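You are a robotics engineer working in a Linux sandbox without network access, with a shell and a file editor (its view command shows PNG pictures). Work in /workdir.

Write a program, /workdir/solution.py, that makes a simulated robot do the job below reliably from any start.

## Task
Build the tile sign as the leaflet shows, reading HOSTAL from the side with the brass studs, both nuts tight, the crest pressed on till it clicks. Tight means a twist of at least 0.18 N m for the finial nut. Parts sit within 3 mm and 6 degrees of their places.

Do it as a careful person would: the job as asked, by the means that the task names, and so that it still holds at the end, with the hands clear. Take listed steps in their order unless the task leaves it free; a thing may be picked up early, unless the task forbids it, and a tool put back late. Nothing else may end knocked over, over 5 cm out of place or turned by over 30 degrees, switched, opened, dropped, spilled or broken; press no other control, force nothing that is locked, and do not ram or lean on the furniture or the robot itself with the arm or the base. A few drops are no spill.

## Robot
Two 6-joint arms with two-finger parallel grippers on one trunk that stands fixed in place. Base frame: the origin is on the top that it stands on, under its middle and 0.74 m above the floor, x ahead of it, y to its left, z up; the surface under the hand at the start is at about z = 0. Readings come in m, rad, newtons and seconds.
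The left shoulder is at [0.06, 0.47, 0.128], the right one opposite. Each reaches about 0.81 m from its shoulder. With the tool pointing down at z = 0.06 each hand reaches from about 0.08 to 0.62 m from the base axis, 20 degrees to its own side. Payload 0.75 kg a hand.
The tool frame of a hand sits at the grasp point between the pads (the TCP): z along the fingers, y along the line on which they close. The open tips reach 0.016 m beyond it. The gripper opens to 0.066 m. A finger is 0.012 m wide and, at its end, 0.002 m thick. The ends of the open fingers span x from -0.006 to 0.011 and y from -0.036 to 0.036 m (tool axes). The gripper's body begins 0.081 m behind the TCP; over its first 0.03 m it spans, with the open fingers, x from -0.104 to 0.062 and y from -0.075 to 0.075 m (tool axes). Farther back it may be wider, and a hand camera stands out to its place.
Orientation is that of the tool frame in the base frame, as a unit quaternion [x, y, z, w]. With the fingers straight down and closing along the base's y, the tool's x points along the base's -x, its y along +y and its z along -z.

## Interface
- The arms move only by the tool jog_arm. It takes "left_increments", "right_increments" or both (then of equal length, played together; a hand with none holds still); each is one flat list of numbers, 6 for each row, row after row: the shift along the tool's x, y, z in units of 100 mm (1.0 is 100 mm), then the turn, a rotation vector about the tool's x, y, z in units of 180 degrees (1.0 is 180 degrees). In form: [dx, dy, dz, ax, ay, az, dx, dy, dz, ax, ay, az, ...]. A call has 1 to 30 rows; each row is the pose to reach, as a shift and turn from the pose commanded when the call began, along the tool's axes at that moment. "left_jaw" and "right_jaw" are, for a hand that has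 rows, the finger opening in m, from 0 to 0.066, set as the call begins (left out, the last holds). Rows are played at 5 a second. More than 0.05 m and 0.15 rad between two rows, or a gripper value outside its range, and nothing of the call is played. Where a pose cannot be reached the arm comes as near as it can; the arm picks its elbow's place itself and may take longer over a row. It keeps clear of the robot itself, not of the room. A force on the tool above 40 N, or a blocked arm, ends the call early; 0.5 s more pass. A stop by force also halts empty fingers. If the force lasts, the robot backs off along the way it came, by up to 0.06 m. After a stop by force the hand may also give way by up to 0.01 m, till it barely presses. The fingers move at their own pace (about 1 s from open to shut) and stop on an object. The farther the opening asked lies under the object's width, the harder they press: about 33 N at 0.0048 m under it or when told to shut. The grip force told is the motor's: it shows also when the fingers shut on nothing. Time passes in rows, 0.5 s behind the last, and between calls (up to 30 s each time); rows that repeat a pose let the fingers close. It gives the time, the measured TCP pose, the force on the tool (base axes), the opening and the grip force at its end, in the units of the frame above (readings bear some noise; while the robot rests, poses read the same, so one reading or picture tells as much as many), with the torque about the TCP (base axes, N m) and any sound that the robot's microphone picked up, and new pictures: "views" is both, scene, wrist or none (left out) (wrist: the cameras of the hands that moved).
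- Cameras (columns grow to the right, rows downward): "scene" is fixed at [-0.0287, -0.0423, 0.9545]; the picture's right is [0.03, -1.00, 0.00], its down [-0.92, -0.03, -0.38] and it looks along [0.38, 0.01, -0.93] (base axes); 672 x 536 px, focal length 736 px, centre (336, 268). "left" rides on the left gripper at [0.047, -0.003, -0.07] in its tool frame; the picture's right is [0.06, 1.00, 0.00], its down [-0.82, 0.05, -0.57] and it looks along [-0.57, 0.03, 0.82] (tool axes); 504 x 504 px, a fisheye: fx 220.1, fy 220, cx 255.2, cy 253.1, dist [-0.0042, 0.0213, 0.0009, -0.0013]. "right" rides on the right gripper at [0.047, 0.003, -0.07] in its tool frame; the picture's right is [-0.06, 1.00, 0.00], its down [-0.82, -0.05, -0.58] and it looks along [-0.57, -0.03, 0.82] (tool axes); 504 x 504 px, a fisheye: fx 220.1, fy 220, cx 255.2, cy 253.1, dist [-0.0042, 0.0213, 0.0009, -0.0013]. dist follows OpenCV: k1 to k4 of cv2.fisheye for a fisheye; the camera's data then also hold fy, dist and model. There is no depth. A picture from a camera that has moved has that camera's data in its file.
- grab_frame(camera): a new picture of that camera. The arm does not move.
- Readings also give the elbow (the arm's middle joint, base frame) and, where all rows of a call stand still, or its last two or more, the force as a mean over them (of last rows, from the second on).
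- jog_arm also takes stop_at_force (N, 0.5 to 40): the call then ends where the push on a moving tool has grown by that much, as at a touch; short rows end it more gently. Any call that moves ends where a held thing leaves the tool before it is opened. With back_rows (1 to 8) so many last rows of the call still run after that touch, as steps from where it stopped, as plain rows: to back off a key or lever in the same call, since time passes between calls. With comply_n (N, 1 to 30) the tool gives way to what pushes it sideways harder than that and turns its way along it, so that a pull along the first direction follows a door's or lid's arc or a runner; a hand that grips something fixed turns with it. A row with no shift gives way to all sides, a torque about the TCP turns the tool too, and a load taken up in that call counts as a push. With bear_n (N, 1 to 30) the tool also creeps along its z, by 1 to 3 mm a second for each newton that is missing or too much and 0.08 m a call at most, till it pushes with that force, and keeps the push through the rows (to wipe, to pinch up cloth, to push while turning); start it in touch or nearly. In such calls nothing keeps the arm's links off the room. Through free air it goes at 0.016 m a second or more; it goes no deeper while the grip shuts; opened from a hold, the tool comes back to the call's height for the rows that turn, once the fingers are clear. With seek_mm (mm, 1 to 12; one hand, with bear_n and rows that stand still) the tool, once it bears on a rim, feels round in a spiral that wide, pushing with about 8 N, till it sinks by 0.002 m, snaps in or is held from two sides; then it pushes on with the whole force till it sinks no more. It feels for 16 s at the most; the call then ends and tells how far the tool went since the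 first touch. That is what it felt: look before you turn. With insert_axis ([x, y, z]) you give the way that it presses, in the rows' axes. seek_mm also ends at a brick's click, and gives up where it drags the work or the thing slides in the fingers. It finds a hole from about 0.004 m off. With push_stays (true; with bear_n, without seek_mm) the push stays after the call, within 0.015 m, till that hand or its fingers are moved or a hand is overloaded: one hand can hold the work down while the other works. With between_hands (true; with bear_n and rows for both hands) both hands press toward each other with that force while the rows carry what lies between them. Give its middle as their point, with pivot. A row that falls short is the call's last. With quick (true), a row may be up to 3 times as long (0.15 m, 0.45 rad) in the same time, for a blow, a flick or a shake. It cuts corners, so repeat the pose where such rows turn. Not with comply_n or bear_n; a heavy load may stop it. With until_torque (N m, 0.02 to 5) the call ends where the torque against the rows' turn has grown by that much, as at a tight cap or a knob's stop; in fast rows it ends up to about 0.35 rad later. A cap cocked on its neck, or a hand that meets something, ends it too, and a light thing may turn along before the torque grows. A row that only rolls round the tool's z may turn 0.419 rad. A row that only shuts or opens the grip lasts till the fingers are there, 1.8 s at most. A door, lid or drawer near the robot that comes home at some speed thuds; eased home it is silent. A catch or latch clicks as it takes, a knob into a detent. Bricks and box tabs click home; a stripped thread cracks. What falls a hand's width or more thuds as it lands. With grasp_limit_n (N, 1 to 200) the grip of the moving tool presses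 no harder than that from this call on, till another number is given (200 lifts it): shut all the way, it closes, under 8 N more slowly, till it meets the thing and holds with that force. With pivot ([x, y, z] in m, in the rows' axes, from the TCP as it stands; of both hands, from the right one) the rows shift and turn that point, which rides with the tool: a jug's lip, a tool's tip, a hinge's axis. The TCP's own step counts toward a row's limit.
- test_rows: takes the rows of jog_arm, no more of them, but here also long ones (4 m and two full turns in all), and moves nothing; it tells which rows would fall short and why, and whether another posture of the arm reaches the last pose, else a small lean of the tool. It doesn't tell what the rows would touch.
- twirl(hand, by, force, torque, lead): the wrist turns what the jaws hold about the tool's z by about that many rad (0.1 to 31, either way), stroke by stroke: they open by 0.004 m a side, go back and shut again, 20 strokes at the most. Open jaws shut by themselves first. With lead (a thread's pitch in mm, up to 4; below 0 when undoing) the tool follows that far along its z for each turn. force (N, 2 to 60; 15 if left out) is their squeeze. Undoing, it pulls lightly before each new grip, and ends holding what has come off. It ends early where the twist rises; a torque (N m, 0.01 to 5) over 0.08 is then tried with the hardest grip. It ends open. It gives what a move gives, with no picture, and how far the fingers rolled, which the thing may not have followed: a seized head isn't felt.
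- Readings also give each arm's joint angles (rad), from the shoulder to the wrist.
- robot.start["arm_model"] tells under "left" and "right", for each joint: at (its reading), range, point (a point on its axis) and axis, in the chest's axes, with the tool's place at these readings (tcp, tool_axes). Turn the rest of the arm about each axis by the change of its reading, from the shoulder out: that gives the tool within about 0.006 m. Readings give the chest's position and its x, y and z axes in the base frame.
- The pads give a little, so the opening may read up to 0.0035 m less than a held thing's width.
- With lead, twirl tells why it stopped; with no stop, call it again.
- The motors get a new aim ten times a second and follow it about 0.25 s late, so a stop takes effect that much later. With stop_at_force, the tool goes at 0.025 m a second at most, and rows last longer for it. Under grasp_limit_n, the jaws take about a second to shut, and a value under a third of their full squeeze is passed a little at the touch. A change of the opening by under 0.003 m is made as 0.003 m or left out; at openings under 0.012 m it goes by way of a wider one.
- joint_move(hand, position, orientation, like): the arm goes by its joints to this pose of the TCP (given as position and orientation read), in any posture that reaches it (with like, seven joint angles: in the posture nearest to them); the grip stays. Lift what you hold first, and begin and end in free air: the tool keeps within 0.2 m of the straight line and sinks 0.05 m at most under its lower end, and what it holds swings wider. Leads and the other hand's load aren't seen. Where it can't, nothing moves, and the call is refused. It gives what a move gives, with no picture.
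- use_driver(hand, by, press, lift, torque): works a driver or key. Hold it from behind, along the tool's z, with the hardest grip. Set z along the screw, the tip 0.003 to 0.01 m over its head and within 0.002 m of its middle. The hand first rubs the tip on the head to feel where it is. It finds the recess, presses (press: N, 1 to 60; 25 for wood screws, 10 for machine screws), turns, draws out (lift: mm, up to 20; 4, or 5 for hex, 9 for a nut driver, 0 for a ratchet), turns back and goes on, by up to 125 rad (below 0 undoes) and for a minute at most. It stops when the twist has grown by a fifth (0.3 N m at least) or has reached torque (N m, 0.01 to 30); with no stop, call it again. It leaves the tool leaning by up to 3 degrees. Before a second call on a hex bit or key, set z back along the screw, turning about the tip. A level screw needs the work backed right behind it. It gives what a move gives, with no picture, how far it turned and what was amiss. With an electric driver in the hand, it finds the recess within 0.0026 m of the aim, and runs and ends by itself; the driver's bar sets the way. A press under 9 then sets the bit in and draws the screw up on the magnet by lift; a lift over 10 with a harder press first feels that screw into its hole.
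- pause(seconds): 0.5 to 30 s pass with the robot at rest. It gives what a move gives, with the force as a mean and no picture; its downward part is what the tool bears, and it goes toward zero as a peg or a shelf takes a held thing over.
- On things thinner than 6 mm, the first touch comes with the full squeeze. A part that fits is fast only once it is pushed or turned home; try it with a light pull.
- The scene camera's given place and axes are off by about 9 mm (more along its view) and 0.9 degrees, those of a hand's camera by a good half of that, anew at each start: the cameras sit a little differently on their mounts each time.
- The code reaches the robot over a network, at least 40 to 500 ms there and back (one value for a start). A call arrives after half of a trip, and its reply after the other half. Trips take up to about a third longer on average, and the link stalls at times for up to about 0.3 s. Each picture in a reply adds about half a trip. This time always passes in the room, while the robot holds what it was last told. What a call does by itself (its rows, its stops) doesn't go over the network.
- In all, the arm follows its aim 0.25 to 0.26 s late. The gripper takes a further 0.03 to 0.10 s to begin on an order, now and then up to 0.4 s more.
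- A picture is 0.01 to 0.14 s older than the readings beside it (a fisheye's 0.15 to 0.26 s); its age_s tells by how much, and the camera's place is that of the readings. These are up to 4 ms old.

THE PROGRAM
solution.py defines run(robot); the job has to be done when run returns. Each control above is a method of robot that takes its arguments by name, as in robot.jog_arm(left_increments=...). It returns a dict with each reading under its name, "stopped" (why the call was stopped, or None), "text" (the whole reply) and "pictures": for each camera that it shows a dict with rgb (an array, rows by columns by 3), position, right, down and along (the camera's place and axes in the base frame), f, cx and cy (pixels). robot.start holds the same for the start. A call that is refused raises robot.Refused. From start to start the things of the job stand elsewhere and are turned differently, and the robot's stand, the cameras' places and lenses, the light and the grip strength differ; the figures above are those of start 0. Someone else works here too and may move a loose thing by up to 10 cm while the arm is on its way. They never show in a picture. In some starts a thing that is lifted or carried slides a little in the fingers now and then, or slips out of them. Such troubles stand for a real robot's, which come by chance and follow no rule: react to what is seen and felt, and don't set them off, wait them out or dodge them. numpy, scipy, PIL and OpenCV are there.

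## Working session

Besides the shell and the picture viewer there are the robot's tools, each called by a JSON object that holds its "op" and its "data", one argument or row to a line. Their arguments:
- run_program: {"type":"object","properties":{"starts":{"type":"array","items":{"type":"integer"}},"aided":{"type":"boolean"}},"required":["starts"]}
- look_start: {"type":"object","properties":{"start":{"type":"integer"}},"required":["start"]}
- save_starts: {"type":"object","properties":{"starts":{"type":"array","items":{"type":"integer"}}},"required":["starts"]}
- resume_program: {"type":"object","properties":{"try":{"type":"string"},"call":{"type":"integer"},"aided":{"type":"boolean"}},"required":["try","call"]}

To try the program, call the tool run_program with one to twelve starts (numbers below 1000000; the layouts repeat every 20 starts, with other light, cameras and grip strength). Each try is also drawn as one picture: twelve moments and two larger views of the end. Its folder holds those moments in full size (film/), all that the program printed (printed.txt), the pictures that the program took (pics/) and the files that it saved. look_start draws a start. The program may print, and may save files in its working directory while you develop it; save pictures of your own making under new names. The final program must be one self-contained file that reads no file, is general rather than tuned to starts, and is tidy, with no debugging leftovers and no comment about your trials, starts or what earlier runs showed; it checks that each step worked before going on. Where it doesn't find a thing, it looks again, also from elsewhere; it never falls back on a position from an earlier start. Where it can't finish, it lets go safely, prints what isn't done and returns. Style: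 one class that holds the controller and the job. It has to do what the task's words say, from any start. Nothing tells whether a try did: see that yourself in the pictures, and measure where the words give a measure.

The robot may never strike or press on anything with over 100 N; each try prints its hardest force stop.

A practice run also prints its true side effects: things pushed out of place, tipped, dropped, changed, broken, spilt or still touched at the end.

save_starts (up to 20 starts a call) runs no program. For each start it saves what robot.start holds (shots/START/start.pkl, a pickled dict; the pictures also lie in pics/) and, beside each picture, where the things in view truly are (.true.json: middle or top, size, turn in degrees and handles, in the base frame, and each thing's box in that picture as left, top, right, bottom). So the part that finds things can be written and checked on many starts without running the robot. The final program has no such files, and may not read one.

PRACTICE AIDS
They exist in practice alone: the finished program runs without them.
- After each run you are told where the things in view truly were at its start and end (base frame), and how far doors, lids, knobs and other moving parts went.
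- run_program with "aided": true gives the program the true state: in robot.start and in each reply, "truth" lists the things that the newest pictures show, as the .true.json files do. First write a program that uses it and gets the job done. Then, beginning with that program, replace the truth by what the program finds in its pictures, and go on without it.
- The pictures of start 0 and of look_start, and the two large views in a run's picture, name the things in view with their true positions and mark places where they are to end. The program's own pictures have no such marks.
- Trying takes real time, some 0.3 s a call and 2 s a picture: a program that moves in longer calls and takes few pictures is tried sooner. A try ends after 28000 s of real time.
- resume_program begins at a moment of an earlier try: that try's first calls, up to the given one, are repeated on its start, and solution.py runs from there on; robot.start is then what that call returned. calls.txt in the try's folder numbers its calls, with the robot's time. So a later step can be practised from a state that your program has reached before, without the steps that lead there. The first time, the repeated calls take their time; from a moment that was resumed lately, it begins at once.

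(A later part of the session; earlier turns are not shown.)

View /workdir/v/m0.jpg

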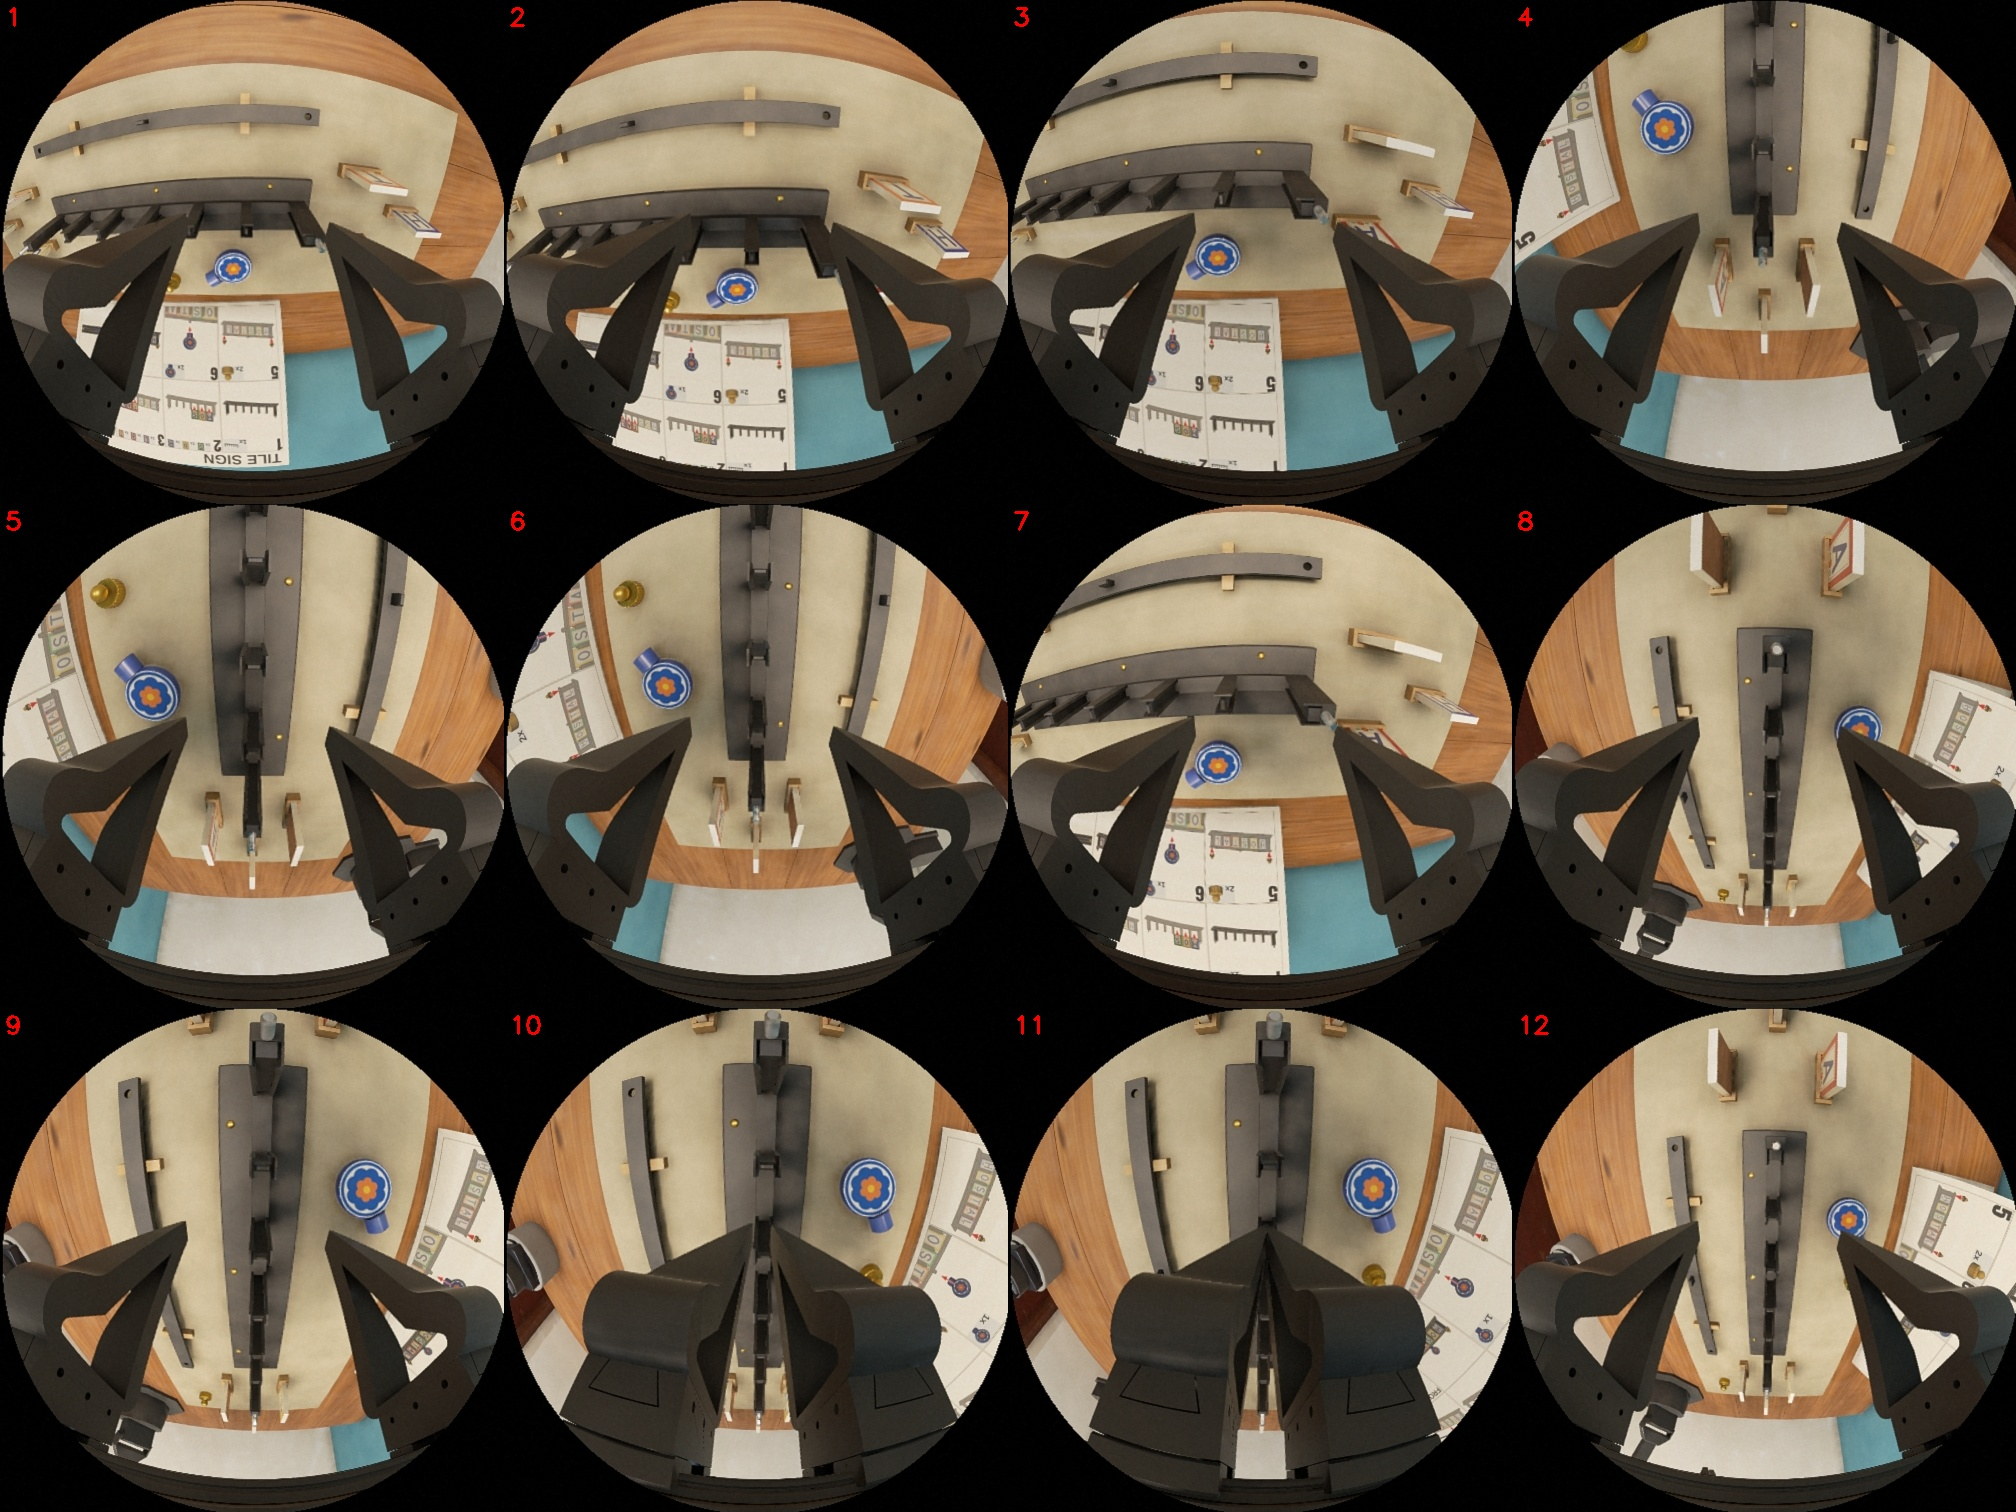

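View /workdir/v/m1.jpg

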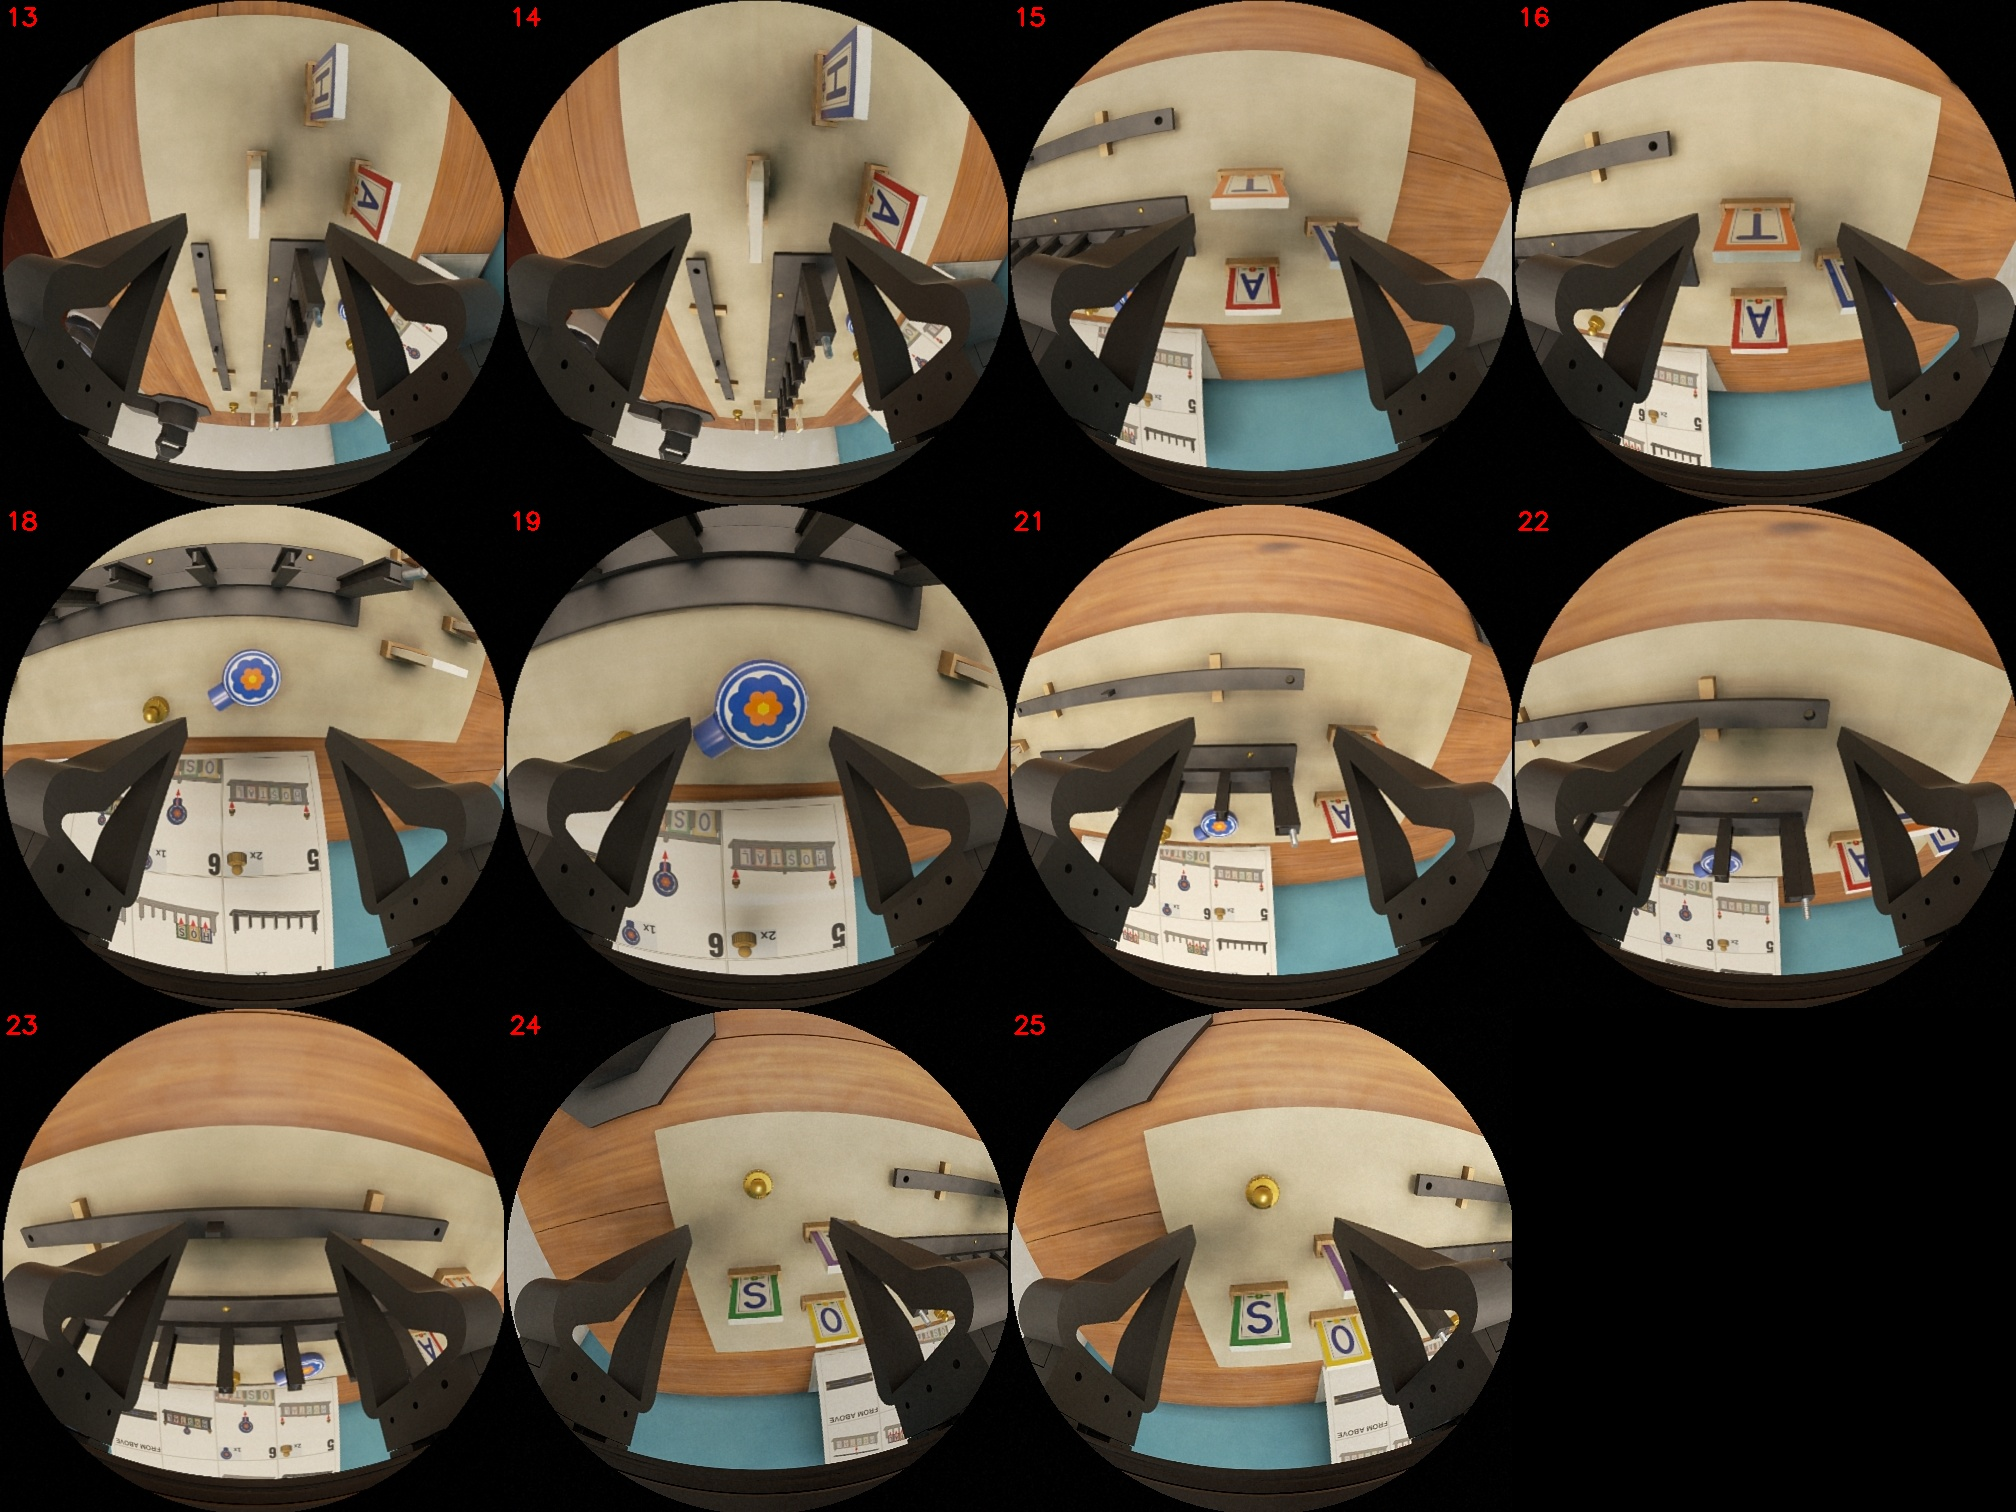

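```bash
cd /workdir; cat > zoom.py <<'EOF'
import pickle,cv2,numpy as np
def crop(rgb,x0,y0,w,h,s,gamma=1.0,grid=True):
    im=rgb[y0:y0+h,x0:x0+w,::-1].astype(np.float32)/255
    im=np.clip(im**gamma*255,0,255).astype(np.uint8)
    im=cv2.resize(im,None,fx=s,fy=s,interpolation=cv2.INTER_CUBIC)
    if grid:
        for x in range((x0//20+1)*20,x0+w,20):
            u=int((x-x0+.5)*s); cv2.line(im,(u,0),(u,8),(0,0,255),1); cv2.putText(im,str(x),(u-12,20),0,.4,(0,0,255),1)
        for y in range((y0//20+1)*20,y0+h,20):
            u=int((y-y0+.5)*s); cv2.line(im,(0,u),(8,u),(0,0,255),1); cv2.putText(im,str(y),(10,u+4),0,.4,(0,0,255),1)
    return im
EOF
python3 -c "
from zoom import *
L=pickle.load(open('runs/003_start0/log.pkl','rb'))
g=lambda i:L[i][3]['pictures'][L[i][0]]['rgb']
a=crop(g(9),210,0,110,200,5,.5); b=crop(g(5),200,0,110,200,5,.5); c=crop(g(3),230,130,110,100,5,.5);d=crop(g(18),240,30,110,100,5,.5)
cv2.imwrite('v/a.jpg',np.hstack([a,b,np.vstack([c,d])]))
"
```

```text
(no output)
```

View /workdir/v/a.jpg

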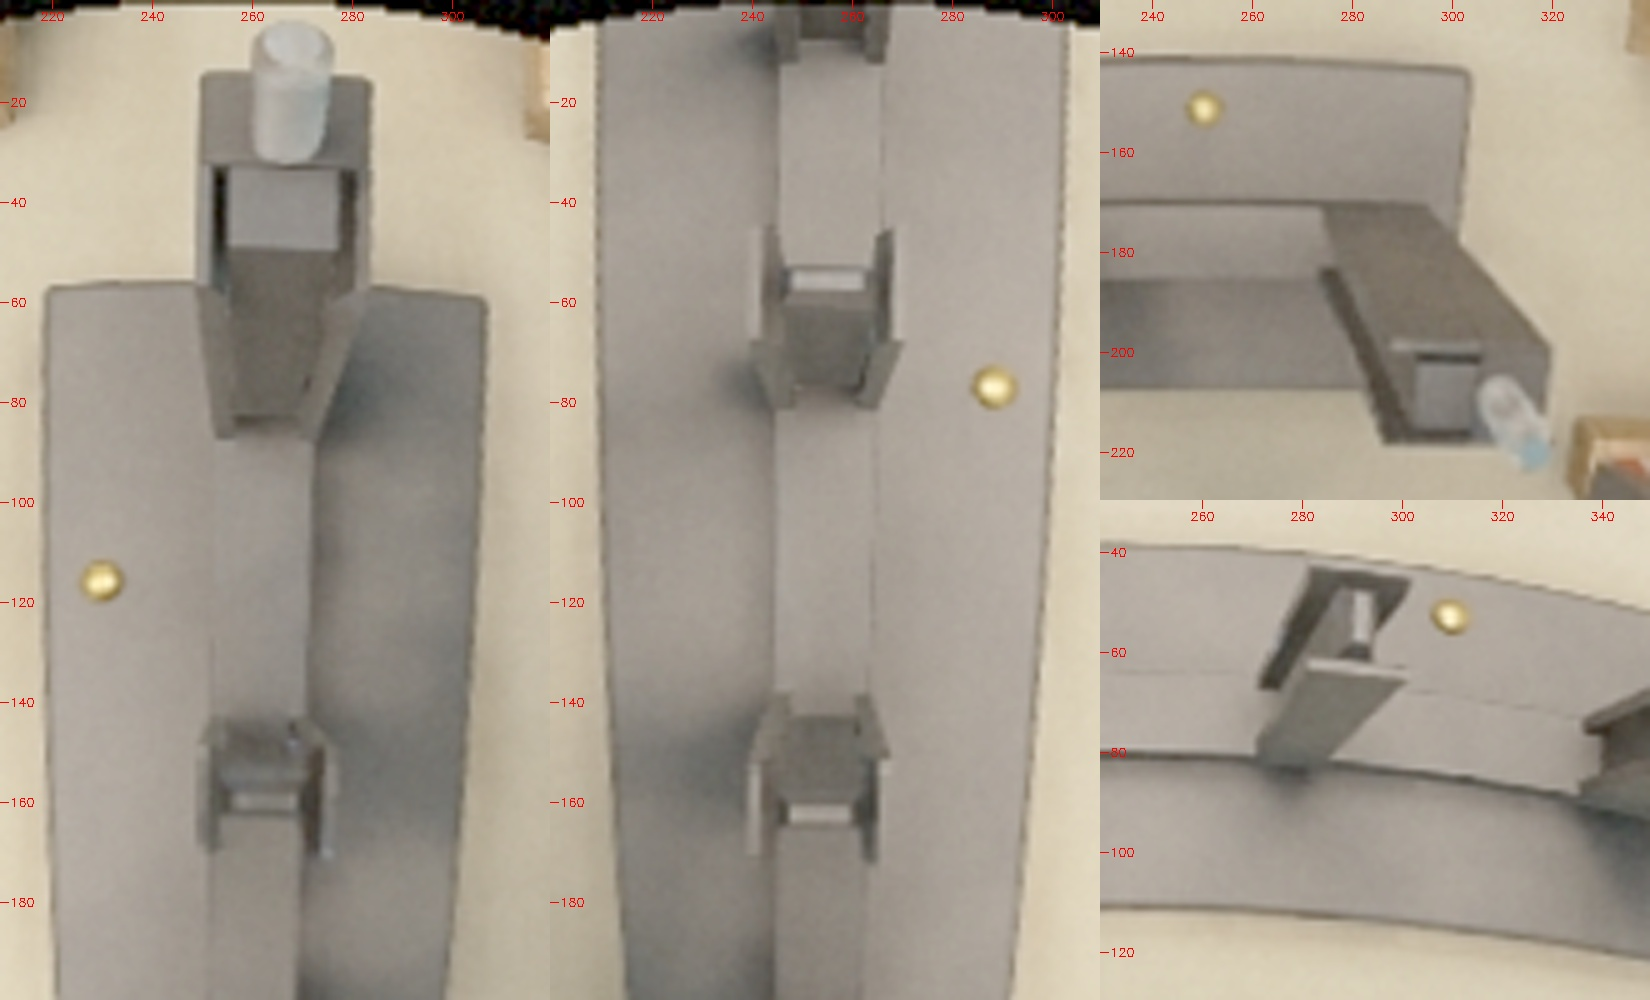

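```bash
cd /workdir
cat > geo.py <<'EOF'
import numpy as np, cv2
from scipy.spatial.transform import Rotation as Rot

def pose(p=(0,0,0),R=None):
    T=np.eye(4); T[:3,3]=p
    if R is not None: T[:3,:3]=R
    return T
def turn(axis,deg):
    return Rot.from_euler(axis,deg,degrees=True).as_matrix()
def inv(T):
    return pose(-T[:3,:3].T@T[:3,3],T[:3,:3].T)
def move(T,P): return np.asarray(P)@T[:3,:3].T+T[:3,3]
def unit(v):
    v=np.asarray(v,float); return v/np.maximum(np.linalg.norm(v,axis=-1,keepdims=True),1e-12)
def campose(pic):
    R=np.array([pic['right'],pic['down'],pic['along']],float).T
    u,_,vt=np.linalg.svd(R)
    return pose(pic['position'],u@vt)
def project(pic,Q):
    if 'dist' not in pic:
        z=np.maximum(Q[...,2],1e-4)
        return np.stack([pic['f']*Q[...,0]/z+pic['cx'],pic['f']*Q[...,1]/z+pic['cy']],-1)-.5
    r=np.maximum(np.hypot(Q[...,0],Q[...,1]),1e-9); t=np.arctan2(r,Q[...,2]); k=pic['dist']; t2=np.minimum(t*t,2.2)
    d=t*(1+t2*(k[0]+t2*(k[1]+t2*(k[2]+t2*k[3]))))/r
    return np.stack([pic['f']*Q[...,0]*d+pic['cx'],pic['fy']*Q[...,1]*d+pic['cy']],-1)-.5
def rays(pic,uv):
    uv=np.asarray(uv,float)+.5
    x=(uv[...,0]-pic['cx'])/pic['f']; y=(uv[...,1]-pic['cy'])/pic.get('fy',pic['f'])
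    if 'dist' not in pic: return unit(np.stack([x,y,np.ones_like(x)],-1))
    d=np.maximum(np.hypot(x,y),1e-9); t=d.copy(); k=pic['dist']
    for _ in range(5):
        t2=np.minimum(t*t,2.2); t=d/(1+t2*(k[0]+t2*(k[1]+t2*(k[2]+t2*k[3]))))
    s=np.sin(t)/d
    return np.stack([x*s,y*s,np.cos(t)],-1)
EOF
cat > t1.py <<'EOF'
from geo import *
import pickle
L=pickle.load(open('runs/003_start0/log.pkl','rb'))
def boxe(c,s):
    c=np.array(c);h=np.array(s)/2;E=[]
    for a in range(3):
        b,d=(a+1)%3,(a+2)%3
        for i in(-1,1):
            for j in(-1,1):
                p=np.zeros((60,3));p[:,a]=np.linspace(-1,1,60)*h[a];p[:,b]=i*h[b];p[:,d]=j*h[d];E.append(p+c)
    return np.vstack(E)
P=[boxe([.351,-.013,.006],[.33,.84,.012]),boxe([.356,-.013,.015],[.07,.384,.006]),boxe([.246,-.014,.025],[.02,.38,.006])]
for x,y in[(.355,.327),(.407,-.268),(.357,-.353),(.305,.242),(.405,.242),(.307,-.268)]:P.append(boxe([x,y,.0495],[.008,.05,.075]))
P=np.vstack(P)
ims=[]
for i in (1,5,9,14,22,25):
    h=L[i][0];pic=L[i][3]['pictures'][h]
    uv=project(pic,move(inv(campose(pic)),P))
    im=pic['rgb'][:,:,::-1].copy()
    for u in uv: cv2.circle(im,(int(u[0]),int(u[1])),0,(0,0,255),-1)
    ims.append(im)
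cv2.imwrite('v/a.jpg',np.vstack([np.hstack(ims[:3]),np.hstack(ims[3:])]))
EOF
python3 t1.py
```

```text
(no output)
```

View /workdir/v/a.jpg

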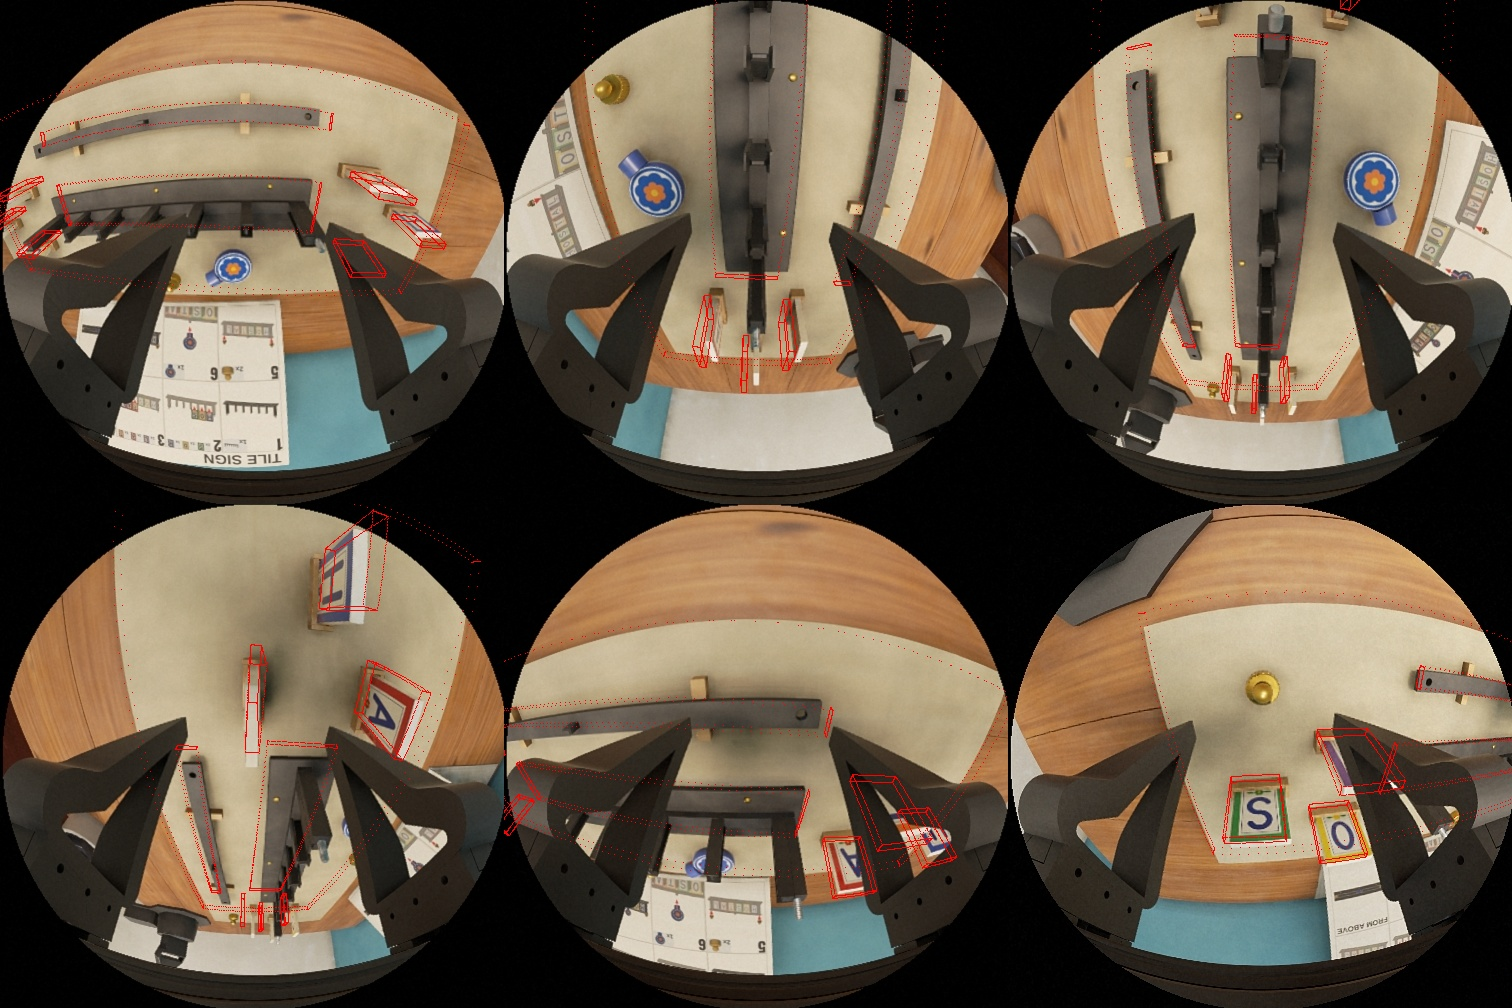

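```bash
cd /workdir; cat > eng.py <<'EOF'
from geo import *
PAINT=dict(table=(185,128,75),board=(200,188,150),iron=(85,82,80),wood=(205,165,105),brass=(215,175,70),steel=(190,195,200),
  glaze=(240,238,230),clay=(150,95,60),hole=(25,25,25),cobalt=(50,80,170),
  H=(50,65,150),O=(225,190,50),S=(50,135,60),T=(225,130,60),A=(175,45,35),L=(140,85,160))

def box(lo,hi,paint,n=None,edges=True,faces=None):
    lo,hi=np.array(lo,float)/1000,np.array(hi,float)/1000
    return dict(kind='box',c=(lo+hi)/2,h=abs(hi-lo)/2,paint=np.array([PAINT[(faces or {}).get(k,paint)] for k in('-x','+x','-y','+y','-z','+z')],float),n=n,edges=edges)
def rod(c,r,half,paint,axis=2,edges=True):
    return dict(kind='rod',c=np.array(c,float)/1000,r=r/1000,half=half/1000,axis=axis,paint=np.array(PAINT[paint],float),edges=edges)
def ball(c,r,paint):
    return dict(kind='ball',c=np.array(c,float)/1000,r=r/1000,paint=np.array(PAINT[paint],float),edges=True)

def hit(s,o,d):
    """distance and normal"""
    o=o-s['c']; N=len(d)
    if s['kind']=='box':
        i=1/np.where(abs(d)<1e-9,1e-9,d); m=-o*i; k=abs(i)*s['h']
        t0=m-k; a=t0.argmax(1); t=t0[np.arange(N),a]
        ok=(t<(m+k).min(1))&(t>0)
        n=np.zeros((N,3)); sg=d[np.arange(N),a]<0; n[np.arange(N),a]=2.*sg-1
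        return np.where(ok,t,np.inf),n,s['paint'][2*a+sg]
    if s['kind']=='ball':
        b=d@o; q=b*b-o@o+s['r']**2; t=-b-np.sqrt(np.maximum(q,0))
        return np.where((q>0)&(t>0),t,np.inf),(o+t[:,None]*d)/s['r'],np.broadcast_to(s['paint'],(N,3))
    a=s['axis']; w=np.ones(3); w[a]=0
    A=np.maximum((d*d)@w,1e-12); b=d@(o*w); q=b*b-A*((o*o)@w-s['r']**2); rt=np.sqrt(np.maximum(q,0))
    i=1/np.where(abs(d[:,a])<1e-9,1e-9,d[:,a]); m=-o[a]*i; k=abs(i)*s['half']
    ts=(-b-rt)/A; t=np.maximum(ts,m-k); ok=(q>0)&(t<np.minimum((-b+rt)/A,m+k))&(t>0)
    n=np.where((ts>m-k)[:,None],(o+t[:,None]*d)*w/s['r'],-np.sign(d[:,a:a+1])*(1-w))
    return np.where(ok,t,np.inf),n,np.broadcast_to(s['paint'],(N,3))

def cast(bodies,eye,D):
    t=np.where(D[:,2]<-1e-3,-eye[2]/np.minimum(D[:,2],-1e-3),9.)
    col=np.tile(np.array(PAINT['table'],float),(len(D),1)); who=np.full(len(D),-1)
    for k,b in enumerate(bodies):
        R=b['T'][:3,:3]; o=R.T@(eye-b['T'][:3,3]); d=D@R
        for s in b['solids']:
            rad=np.linalg.norm(s['h']) if s['kind']=='box' else np.hypot(s['r'],s.get('half',0))
            v=s['c']-o; al=d@v
            idx=np.nonzero(v@v-al*al<rad*rad*1.01)[0]
            if not len(idx): continue
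            ts,n,c=hit(s,o,d[idx]); m=ts<t[idx]; j=idx[m]
            t[j]=ts[m]; who[j]=k
            col[j]=c[m]*(0.68+0.32*np.clip(n[m]@R[2],-.3,1))[:,None]
    return t,col,who

def outline(s,o):
    """edge points and tangents, body frame, seen from o"""
    c=s['c']; v=o-c
    if s['kind']=='box':
        h=s['h']; P=[];T=[]
        for a in range(3):
            b,d=(a+1)%3,(a+2)%3
            n=s['n'][a] if s['n'] else int(np.clip(round(2*h[a]/0.0025),1,110))
            for i in(-1,1):
                for j in(-1,1):
                    p=np.zeros((n,3)); p[:,a]=((np.arange(n)+.5)/n*2-1)*h[a]; p[:,b]=i*h[b]; p[:,d]=j*h[d]
                    P.append(p+c); T.append(np.tile(np.eye(3)[a],(n,1)))
        return np.vstack(P),np.vstack(T)
    ang=np.arange(36)*np.pi/18; co,si=np.cos(ang)[:,None],np.sin(ang)[:,None]
    if s['kind']=='ball':
        L=np.linalg.norm(v); w=v/L; e1=unit(np.cross(w,[.31,.53,.79])); e2=np.cross(w,e1); r=s['r']
        return c+w*r*r/L+r*np.sqrt(1-(r/L)**2)*(co*e1+si*e2),co*e2-si*e1
    E=np.eye(3); a=s['axis']; w,e1,e2=E[a],E[(a+1)%3],E[(a+2)%3]; r=s['r']
    P=[c+sg*s['half']*w+r*(co*e1+si*e2) for sg in(-1,1)]; T=[co*e2-si*e1]*2
    L=np.hypot(v@e1,v@e2); phi=np.arctan2(v@e2,v@e1); al=np.arccos(min(1,r/max(L,1e-9)))
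    for sg in(-1,1):
        P.append(c+r*(np.cos(phi+sg*al)*e1+np.sin(phi+sg*al)*e2)+np.linspace(-.85,.85,8)[:,None]*s['half']*w); T.append(np.tile(w,(8,1)))
    return np.vstack(P),np.vstack(T)

def body_outline(b,eye):
    o=move(inv(b['T']),eye); L=[outline(s,o) for s in b['solids'] if s['edges']]
    return np.vstack([x[0] for x in L]),np.vstack([x[1] for x in L])

def sample(img,uv):
    sh=uv.shape[:-1]; u=uv.reshape(sh[0],-1,2).astype(np.float32)
    return cv2.remap(img,u[...,0],u[...,1],cv2.INTER_LINEAR,borderMode=cv2.BORDER_REPLICATE).reshape(sh+img.shape[2:])

def expect(pic,C,bodies,free,side=1.6,mincon=22,space=2.5):
    eye=C[:3,3]; Ci=inv(C); H,W=free.shape
    P=[];T=[];K=[];I=[];PL=[]
    for k,b in enumerate(bodies):
        if b.get('mute'): continue
        p,t=body_outline(b,eye); PL.append(p); P.append(move(b['T'],p)); T.append(t@b['T'][:3,:3].T); K.append(np.full(len(p),k)); I.append(np.arange(len(p)))
    P,T,K,I,PL=map(np.concatenate,(P,T,K,I,PL))
    Q=move(Ci,P); uv=project(pic,Q); tg=project(pic,move(Ci,P+T*1e-4))-uv
    ok=(uv[:,0]>3)&(uv[:,0]<W-4)&(uv[:,1]>3)&(uv[:,1]<H-4)&(Q[:,2]>0.005)
    ok[ok]=free[uv[ok,1].round().astype(int),uv[ok,0].round().astype(int)]>0
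    j=np.nonzero(ok)[0]; dist=np.linalg.norm(P[j]-eye,axis=1)
    t,_,_=cast(bodies,eye,(P[j]-eye)/dist[:,None]); j=j[t>dist-0.0004]
    tg=unit(tg[j]); nr=np.stack([-tg[:,1],tg[:,0]],1)
    key=np.c_[np.floor(uv[j]/space),np.round(np.arctan2(nr[:,1],nr[:,0])%np.pi*1.3),I[j]//100000,K[j]]
    first=np.sort(np.unique(key,axis=0,return_index=True)[1]); j=j[first]; nr=nr[first]
    n=len(j); off=np.array([-side,-.35,.35,side])
    U=uv[j][None]+off[:,None,None]*nr[None]
    _,col,who=cast(bodies,eye,rays(pic,U.reshape(-1,2))@C[:3,:3].T); col=col.reshape(4,n,3); who=who.reshape(4,n)
    mute=np.array([bool(b.get('mute')) for b in bodies]+[False])
    e=col[2]-col[1]; con=np.linalg.norm(e,axis=1)
    good=(con>mincon)&(np.linalg.norm(col[0]-col[1],axis=1)+np.linalg.norm(col[3]-col[2],axis=1)<0.5*con)&~mute[who].any(0)
    j=j[good]
    return dict(P=PL[j],k=K[j],i=I[j],uv=uv[j],n=nr[good],e=e[good],col=col[1:3,good])

def measure(img,free,E,reach):
    s=np.arange(-reach-1.5,reach+1.51,.5); n=E['n']; tg=np.stack([n[:,1],-n[:,0]],1)
    U=E['uv'][:,None]+s[None,:,None]*n[:,None]
    prof=sum(sample(img,U+a*tg[:,None]) for a in(-1,0,1))/3
    con=np.linalg.norm(E['e'],axis=1)
    v=np.einsum('nsc,nc->ns',prof,E['e']/con[:,None])
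    g=v[:,4:]-v[:,:-4]+0.5*(v[:,3:-1]-v[:,1:-3]); s=s[2:-2]
    g=g/(1.3*con[:,None])
    fr=sample(free,U[:,2:-2])>250
    peak=(g[:,1:-1]>=g[:,:-2])&(g[:,1:-1]>g[:,2:])&fr[:,1:-1]
    sc=np.where(peak,np.minimum(g[:,1:-1],1.)*np.exp(-.5*(s[1:-1]/reach)**2),-1)
    b=sc.argmax(1)+1; r=np.arange(len(b)); a,m,c=g[r,b-1],g[r,b],g[r,b+1]
    d=s[b]+.25*(a-c)/np.minimum(a-2*m+c,-1e-6)
    ok=(sc.max(1)>0)&(m>.2)&(m*con>7)
    return np.where(ok,d,0),ok,m

def jac(pic,Q,n):
    u=project(pic,Q)
    return np.stack([((project(pic,Q+e*1e-5)-u)*n).sum(1)/1e-5 for e in np.eye(3)],1)
def nudge(T,x,about=None):
    about=T[:3,3] if about is None else about
    R=Rot.from_rotvec(x[3:]).as_matrix()
    return pose(about+R@(T[:3,3]-about)+x[:3],R@T[:3,:3])
def gap(T,T0):
    return np.r_[T[:3,3]-T0[:3,3],Rot.from_matrix(T[:3,:3]@T0[:3,:3].T).as_rotvec()]

def fitcam(pic,C,bodies,free,reaches=(20,12,7,4,2.5),sig=(.01,.07)):
    img=pic['rgb'].astype(np.float32); C0=C
    W0=np.diag(1/np.repeat(sig,3)**2)
    for reach in reaches:
        E=expect(pic,C,bodies,free); d,ok,m=measure(img,free,E,reach)
        P=np.einsum('nij,nj->ni',np.array([b['T'][:3,:3] for b in bodies])[E['k']],E['P'])+np.array([b['T'][:3,3] for b in bodies])[E['k']]
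        tgt=E['uv']+d[:,None]*E['n']
        for c in np.geomspace(reach*.6,max(.6,reach*.12),5):
            Q=move(inv(C),P); r=((project(pic,Q)-tgt)*E['n']).sum(1)
            G=jac(pic,Q,E['n'])@C[:3,:3].T; J=-np.c_[G,np.cross(P-C[:3,3],G)]
            w=ok/(1+(r/c)**2)**2
            x=-np.linalg.solve((J.T*w)@J+W0,(J.T*w)@r+W0@gap(C,C0)); C=nudge(C,x)
    E.update(d=d,ok=ok,r=r,m=m)
    return C,E

def draw(pic,E,s=2,gamma=.7):
    im=cv2.resize((255*(pic['rgb'][:,:,::-1]/255.)**gamma).astype(np.uint8),None,fx=s,fy=s,interpolation=cv2.INTER_CUBIC)
    for i,u in enumerate(E['uv']):
        c=(0,255,0) if 'ok' not in E or (E['ok'][i] and abs(E['r'][i])<.7) else ((0,0,255) if E['ok'][i] else (255,0,255))
        cv2.circle(im,tuple(((u+.5)*s*16-8).astype(int)),14 if s>1 else 1,c,-1,cv2.LINE_AA,4)
    return im
EOF
cat > shapes.py <<'EOF'
from eng import *
PAR=dict(pt=6.,rw=7.5,rt=14.,pitch=56.,fw=6.,fi=4.6,web=2.4,ph=68.,webh=66.,ew=7.5,e0=162.,e1=174.,e2=184.,eh=89.,sy=177.,sr=3.,bx=-23.,by=140.,br=3.,bz=6.,
 bt=6.,hr=3.6,ty=5.,tx=2.5,hx=8.,hy=30.,hz=26.,ry=110.,rw2=5.,rx=22.,rz=22.,bdx=165.,bdy=420.)
def stand(p):
    S=[box((-35,-192,0),(35,192,p['pt']),'iron',(20,110,1)),box((-p['rw'],-p['e2'],p['pt']),(p['rw'],p['e2'],p['rt']),'iron',(4,110,2))]
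    for k in range(-2,3):
        y=k*p['pitch']
        for s in(-1,1): S.append(box((s*p['fi'],y-p['fw'],p['rt']),(s*p['rw'],y+p['fw'],p['ph']),'iron',(1,5,16)))
        S.append(box((-p['fi'],y-p['web'],p['rt']),(p['fi'],y+p['web'],p['webh']),'iron',edges=False))
    for s in(-1,1):
        S.append(box((-p['ew'],s*p['e1'],p['rt']),(p['ew'],s*p['e2'],p['eh']),'iron',(6,4,22)))
        for t in(-1,1): S.append(box((t*p['fi'],s*p['e0'],p['rt']),(t*p['ew'],s*p['e1'],p['eh']),'iron',(1,4,22)))
        S.append(box((-p['fi'],s*(3*p['pitch']-p['web']),p['rt']),(p['fi'],s*p['e1'],p['eh']-6),'iron',edges=False))
        S.append(rod((0,s*p['sy'],(109+p['eh'])/2),p['sr'],(109-p['eh'])/2,'steel'))
    for k in(-1,0,1): S.append(ball((p['bx'],k*p['by'],p['bz']),p['br'],'brass'))
    return S
def bar(p):
    S=[box((-10,-190,0),(10,190,p['bt']),'iron',(8,110,2)),box((-p['tx'],-p['ty'],p['bt']),(p['tx'],p['ty'],19),'iron',(2,4,4))]
    for s in(-1,1): S.append(rod((0,s*p['sy'],p['bt']),p['hr'],.02,'hole'))
    return S
HOLD=[(5,340),(55,-255),(5,-340),(-45,255),(55,255),(-45,-255)]
def board(p):
    S=[box((-p['bdx'],-p['bdy'],0),(p['bdx'],p['bdy'],12),'board',(60,110,1))]
    for x,y in HOLD: S.append(box((x-p['hx'],y-p['hy'],12),(x+p['hx'],y+p['hy'],p['hz']),'wood',(5,16,4)))
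    for s in(-1,1): S.append(box((-105-p['rx'],s*p['ry']-p['rw2'],12),(-105+p['rx'],s*p['ry']+p['rw2'],p['rz']),'wood',(14,4,3)))
    return S
def tile(c): return [box((-4,-25,0),(4,25,75),'glaze',(3,20,28),faces={'-x':c,'+x':'clay'})]
def world(p,B,Ts=None):
    b=[dict(name='board',T=B,solids=board(p)),dict(name='stand',T=B@pose((.005,0,.012)),solids=stand(p)),dict(name='bar',T=B@pose((-.105,0,.022)),solids=bar(p))]
    for c,(x,y) in zip('HOSTAL',HOLD): b.append(dict(name=c,T=B@pose((x/1000,y/1000,.012)),solids=tile(c)))
    return b
def freemask(pic,h):
    m=np.zeros((504,504),np.uint8); cv2.circle(m,(252,252),244,255,-1)
    for poly in ([(193,208),(193,236),(145,410),(112,450),(0,450),(0,250),(70,250)],[(322,216),(322,244),(362,415),(392,455),(504,455),(504,255),(440,255)],[(0,430),(504,430),(504,504),(0,504)]):
        q=np.array(poly)
        if h=='right': q=q+np.where(q[:,:1]<252,[0,8],[0,-10])
        cv2.fillPoly(m,[q.astype(np.int32)],0)
    return m
EOF
cat > t2.py <<'EOF'
from shapes import *
import pickle,time
L=pickle.load(open('runs/003_start0/log.pkl','rb'))
B=pose((.351,-.013,0),turn('z',.2)); W=world(PAR,B)
ims=[];out={}
for i,(h,p,R,r) in enumerate(L):
    if h not in r['pictures'] or i in(10,11): continue
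    pic=r['pictures'][h]; t=time.time()
    C,E=fitcam(pic,campose(pic),W,freemask(pic,h),(22,18,12,7,4,2.5))
    g=gap(C,campose(pic)); out[i]=C
    print(i,h,np.round(g[:3]*1000,1),np.round(np.degrees(g[3:]),1),len(E['ok']),np.mean(E['ok']&(abs(E['r'])<1)).round(2),round(time.time()-t,2))
    if i in(3,9): ims.append(draw(pic,E))
cv2.imwrite('v/a.jpg',np.hstack(ims)); pickle.dump(out,open('cams0.pkl','wb'))
EOF
python3 t2.py
```

```text
1 left [2.4 4.6 1.8] [ 2.2  0.8 -2.4] 1375 0.82 0.2
2 left [2.8 4.6 1.9] [ 2.3  0.9 -2.6] 1204 0.81 0.16
3 left [1.6 4.4 2.7] [ 2.1  1.  -2.5] 1205 0.73 0.17
4 left [2.6 0.3 0.2] [ 2.  -0.  -2.5] 1001 0.75 0.14
5 left [ 2.7 -0.1  0. ] [ 2.  -0.2 -2.4] 956 0.76 0.14
6 left [ 2.6 -0.3 -0.1] [ 2.  -0.2 -2.3] 1012 0.78 0.14
7 left [1.5 4.5 2.5] [ 2.1  1.  -2.5] 1171 0.74 0.16
8 left [6.2 4.7 4.8] [ 3.2  0.9 -2.5] 1204 0.82 0.17
9 left [5.9 5.1 4.5] [ 3.2  0.7 -2.4] 1136 0.77 0.17
12 left [6.  4.6 4.6] [ 3.2  0.9 -2.3] 1238 0.84 0.17
13 left [6.3 6.  5.1] [ 3.   1.2 -2.7] 1249 0.75 0.18
14 left [6.2 5.9 4.9] [ 3.1  1.3 -2.8] 1188 0.71 0.18
15 left [2.2 3.8 3.6] [ 2.2  1.5 -2.9] 845 0.83 0.12
16 left [2.1 4.2 3.5] [ 2.3  1.4 -3. ] 717 0.83 0.1
18 left [-0.6  3.7  0.8] [ 2.2  1.3 -2. ] 784 0.79 0.13
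19 left [-0.   3.2  1.6] [ 2.2  0.8 -2.4] 328 0.68 0.09
21 left [3.1 5.4 2.2] [ 2.2  0.6 -2.7] 901 0.82 0.13
22 left [3.5 5.9 2. ] [ 2.1  0.9 -3. ] 802 0.79 0.12
23 left [4.2 5.6 2. ] [ 2.   0.9 -2.7] 829 0.86 0.12
24 right [ 2.1 -1.6  7.3] [ 0.6  3.1 -1. ] 653 0.89 0.1
25 right [ 2.  -1.9  7.3] [ 0.6  3.1 -1.2] 577 0.88 0.09
```

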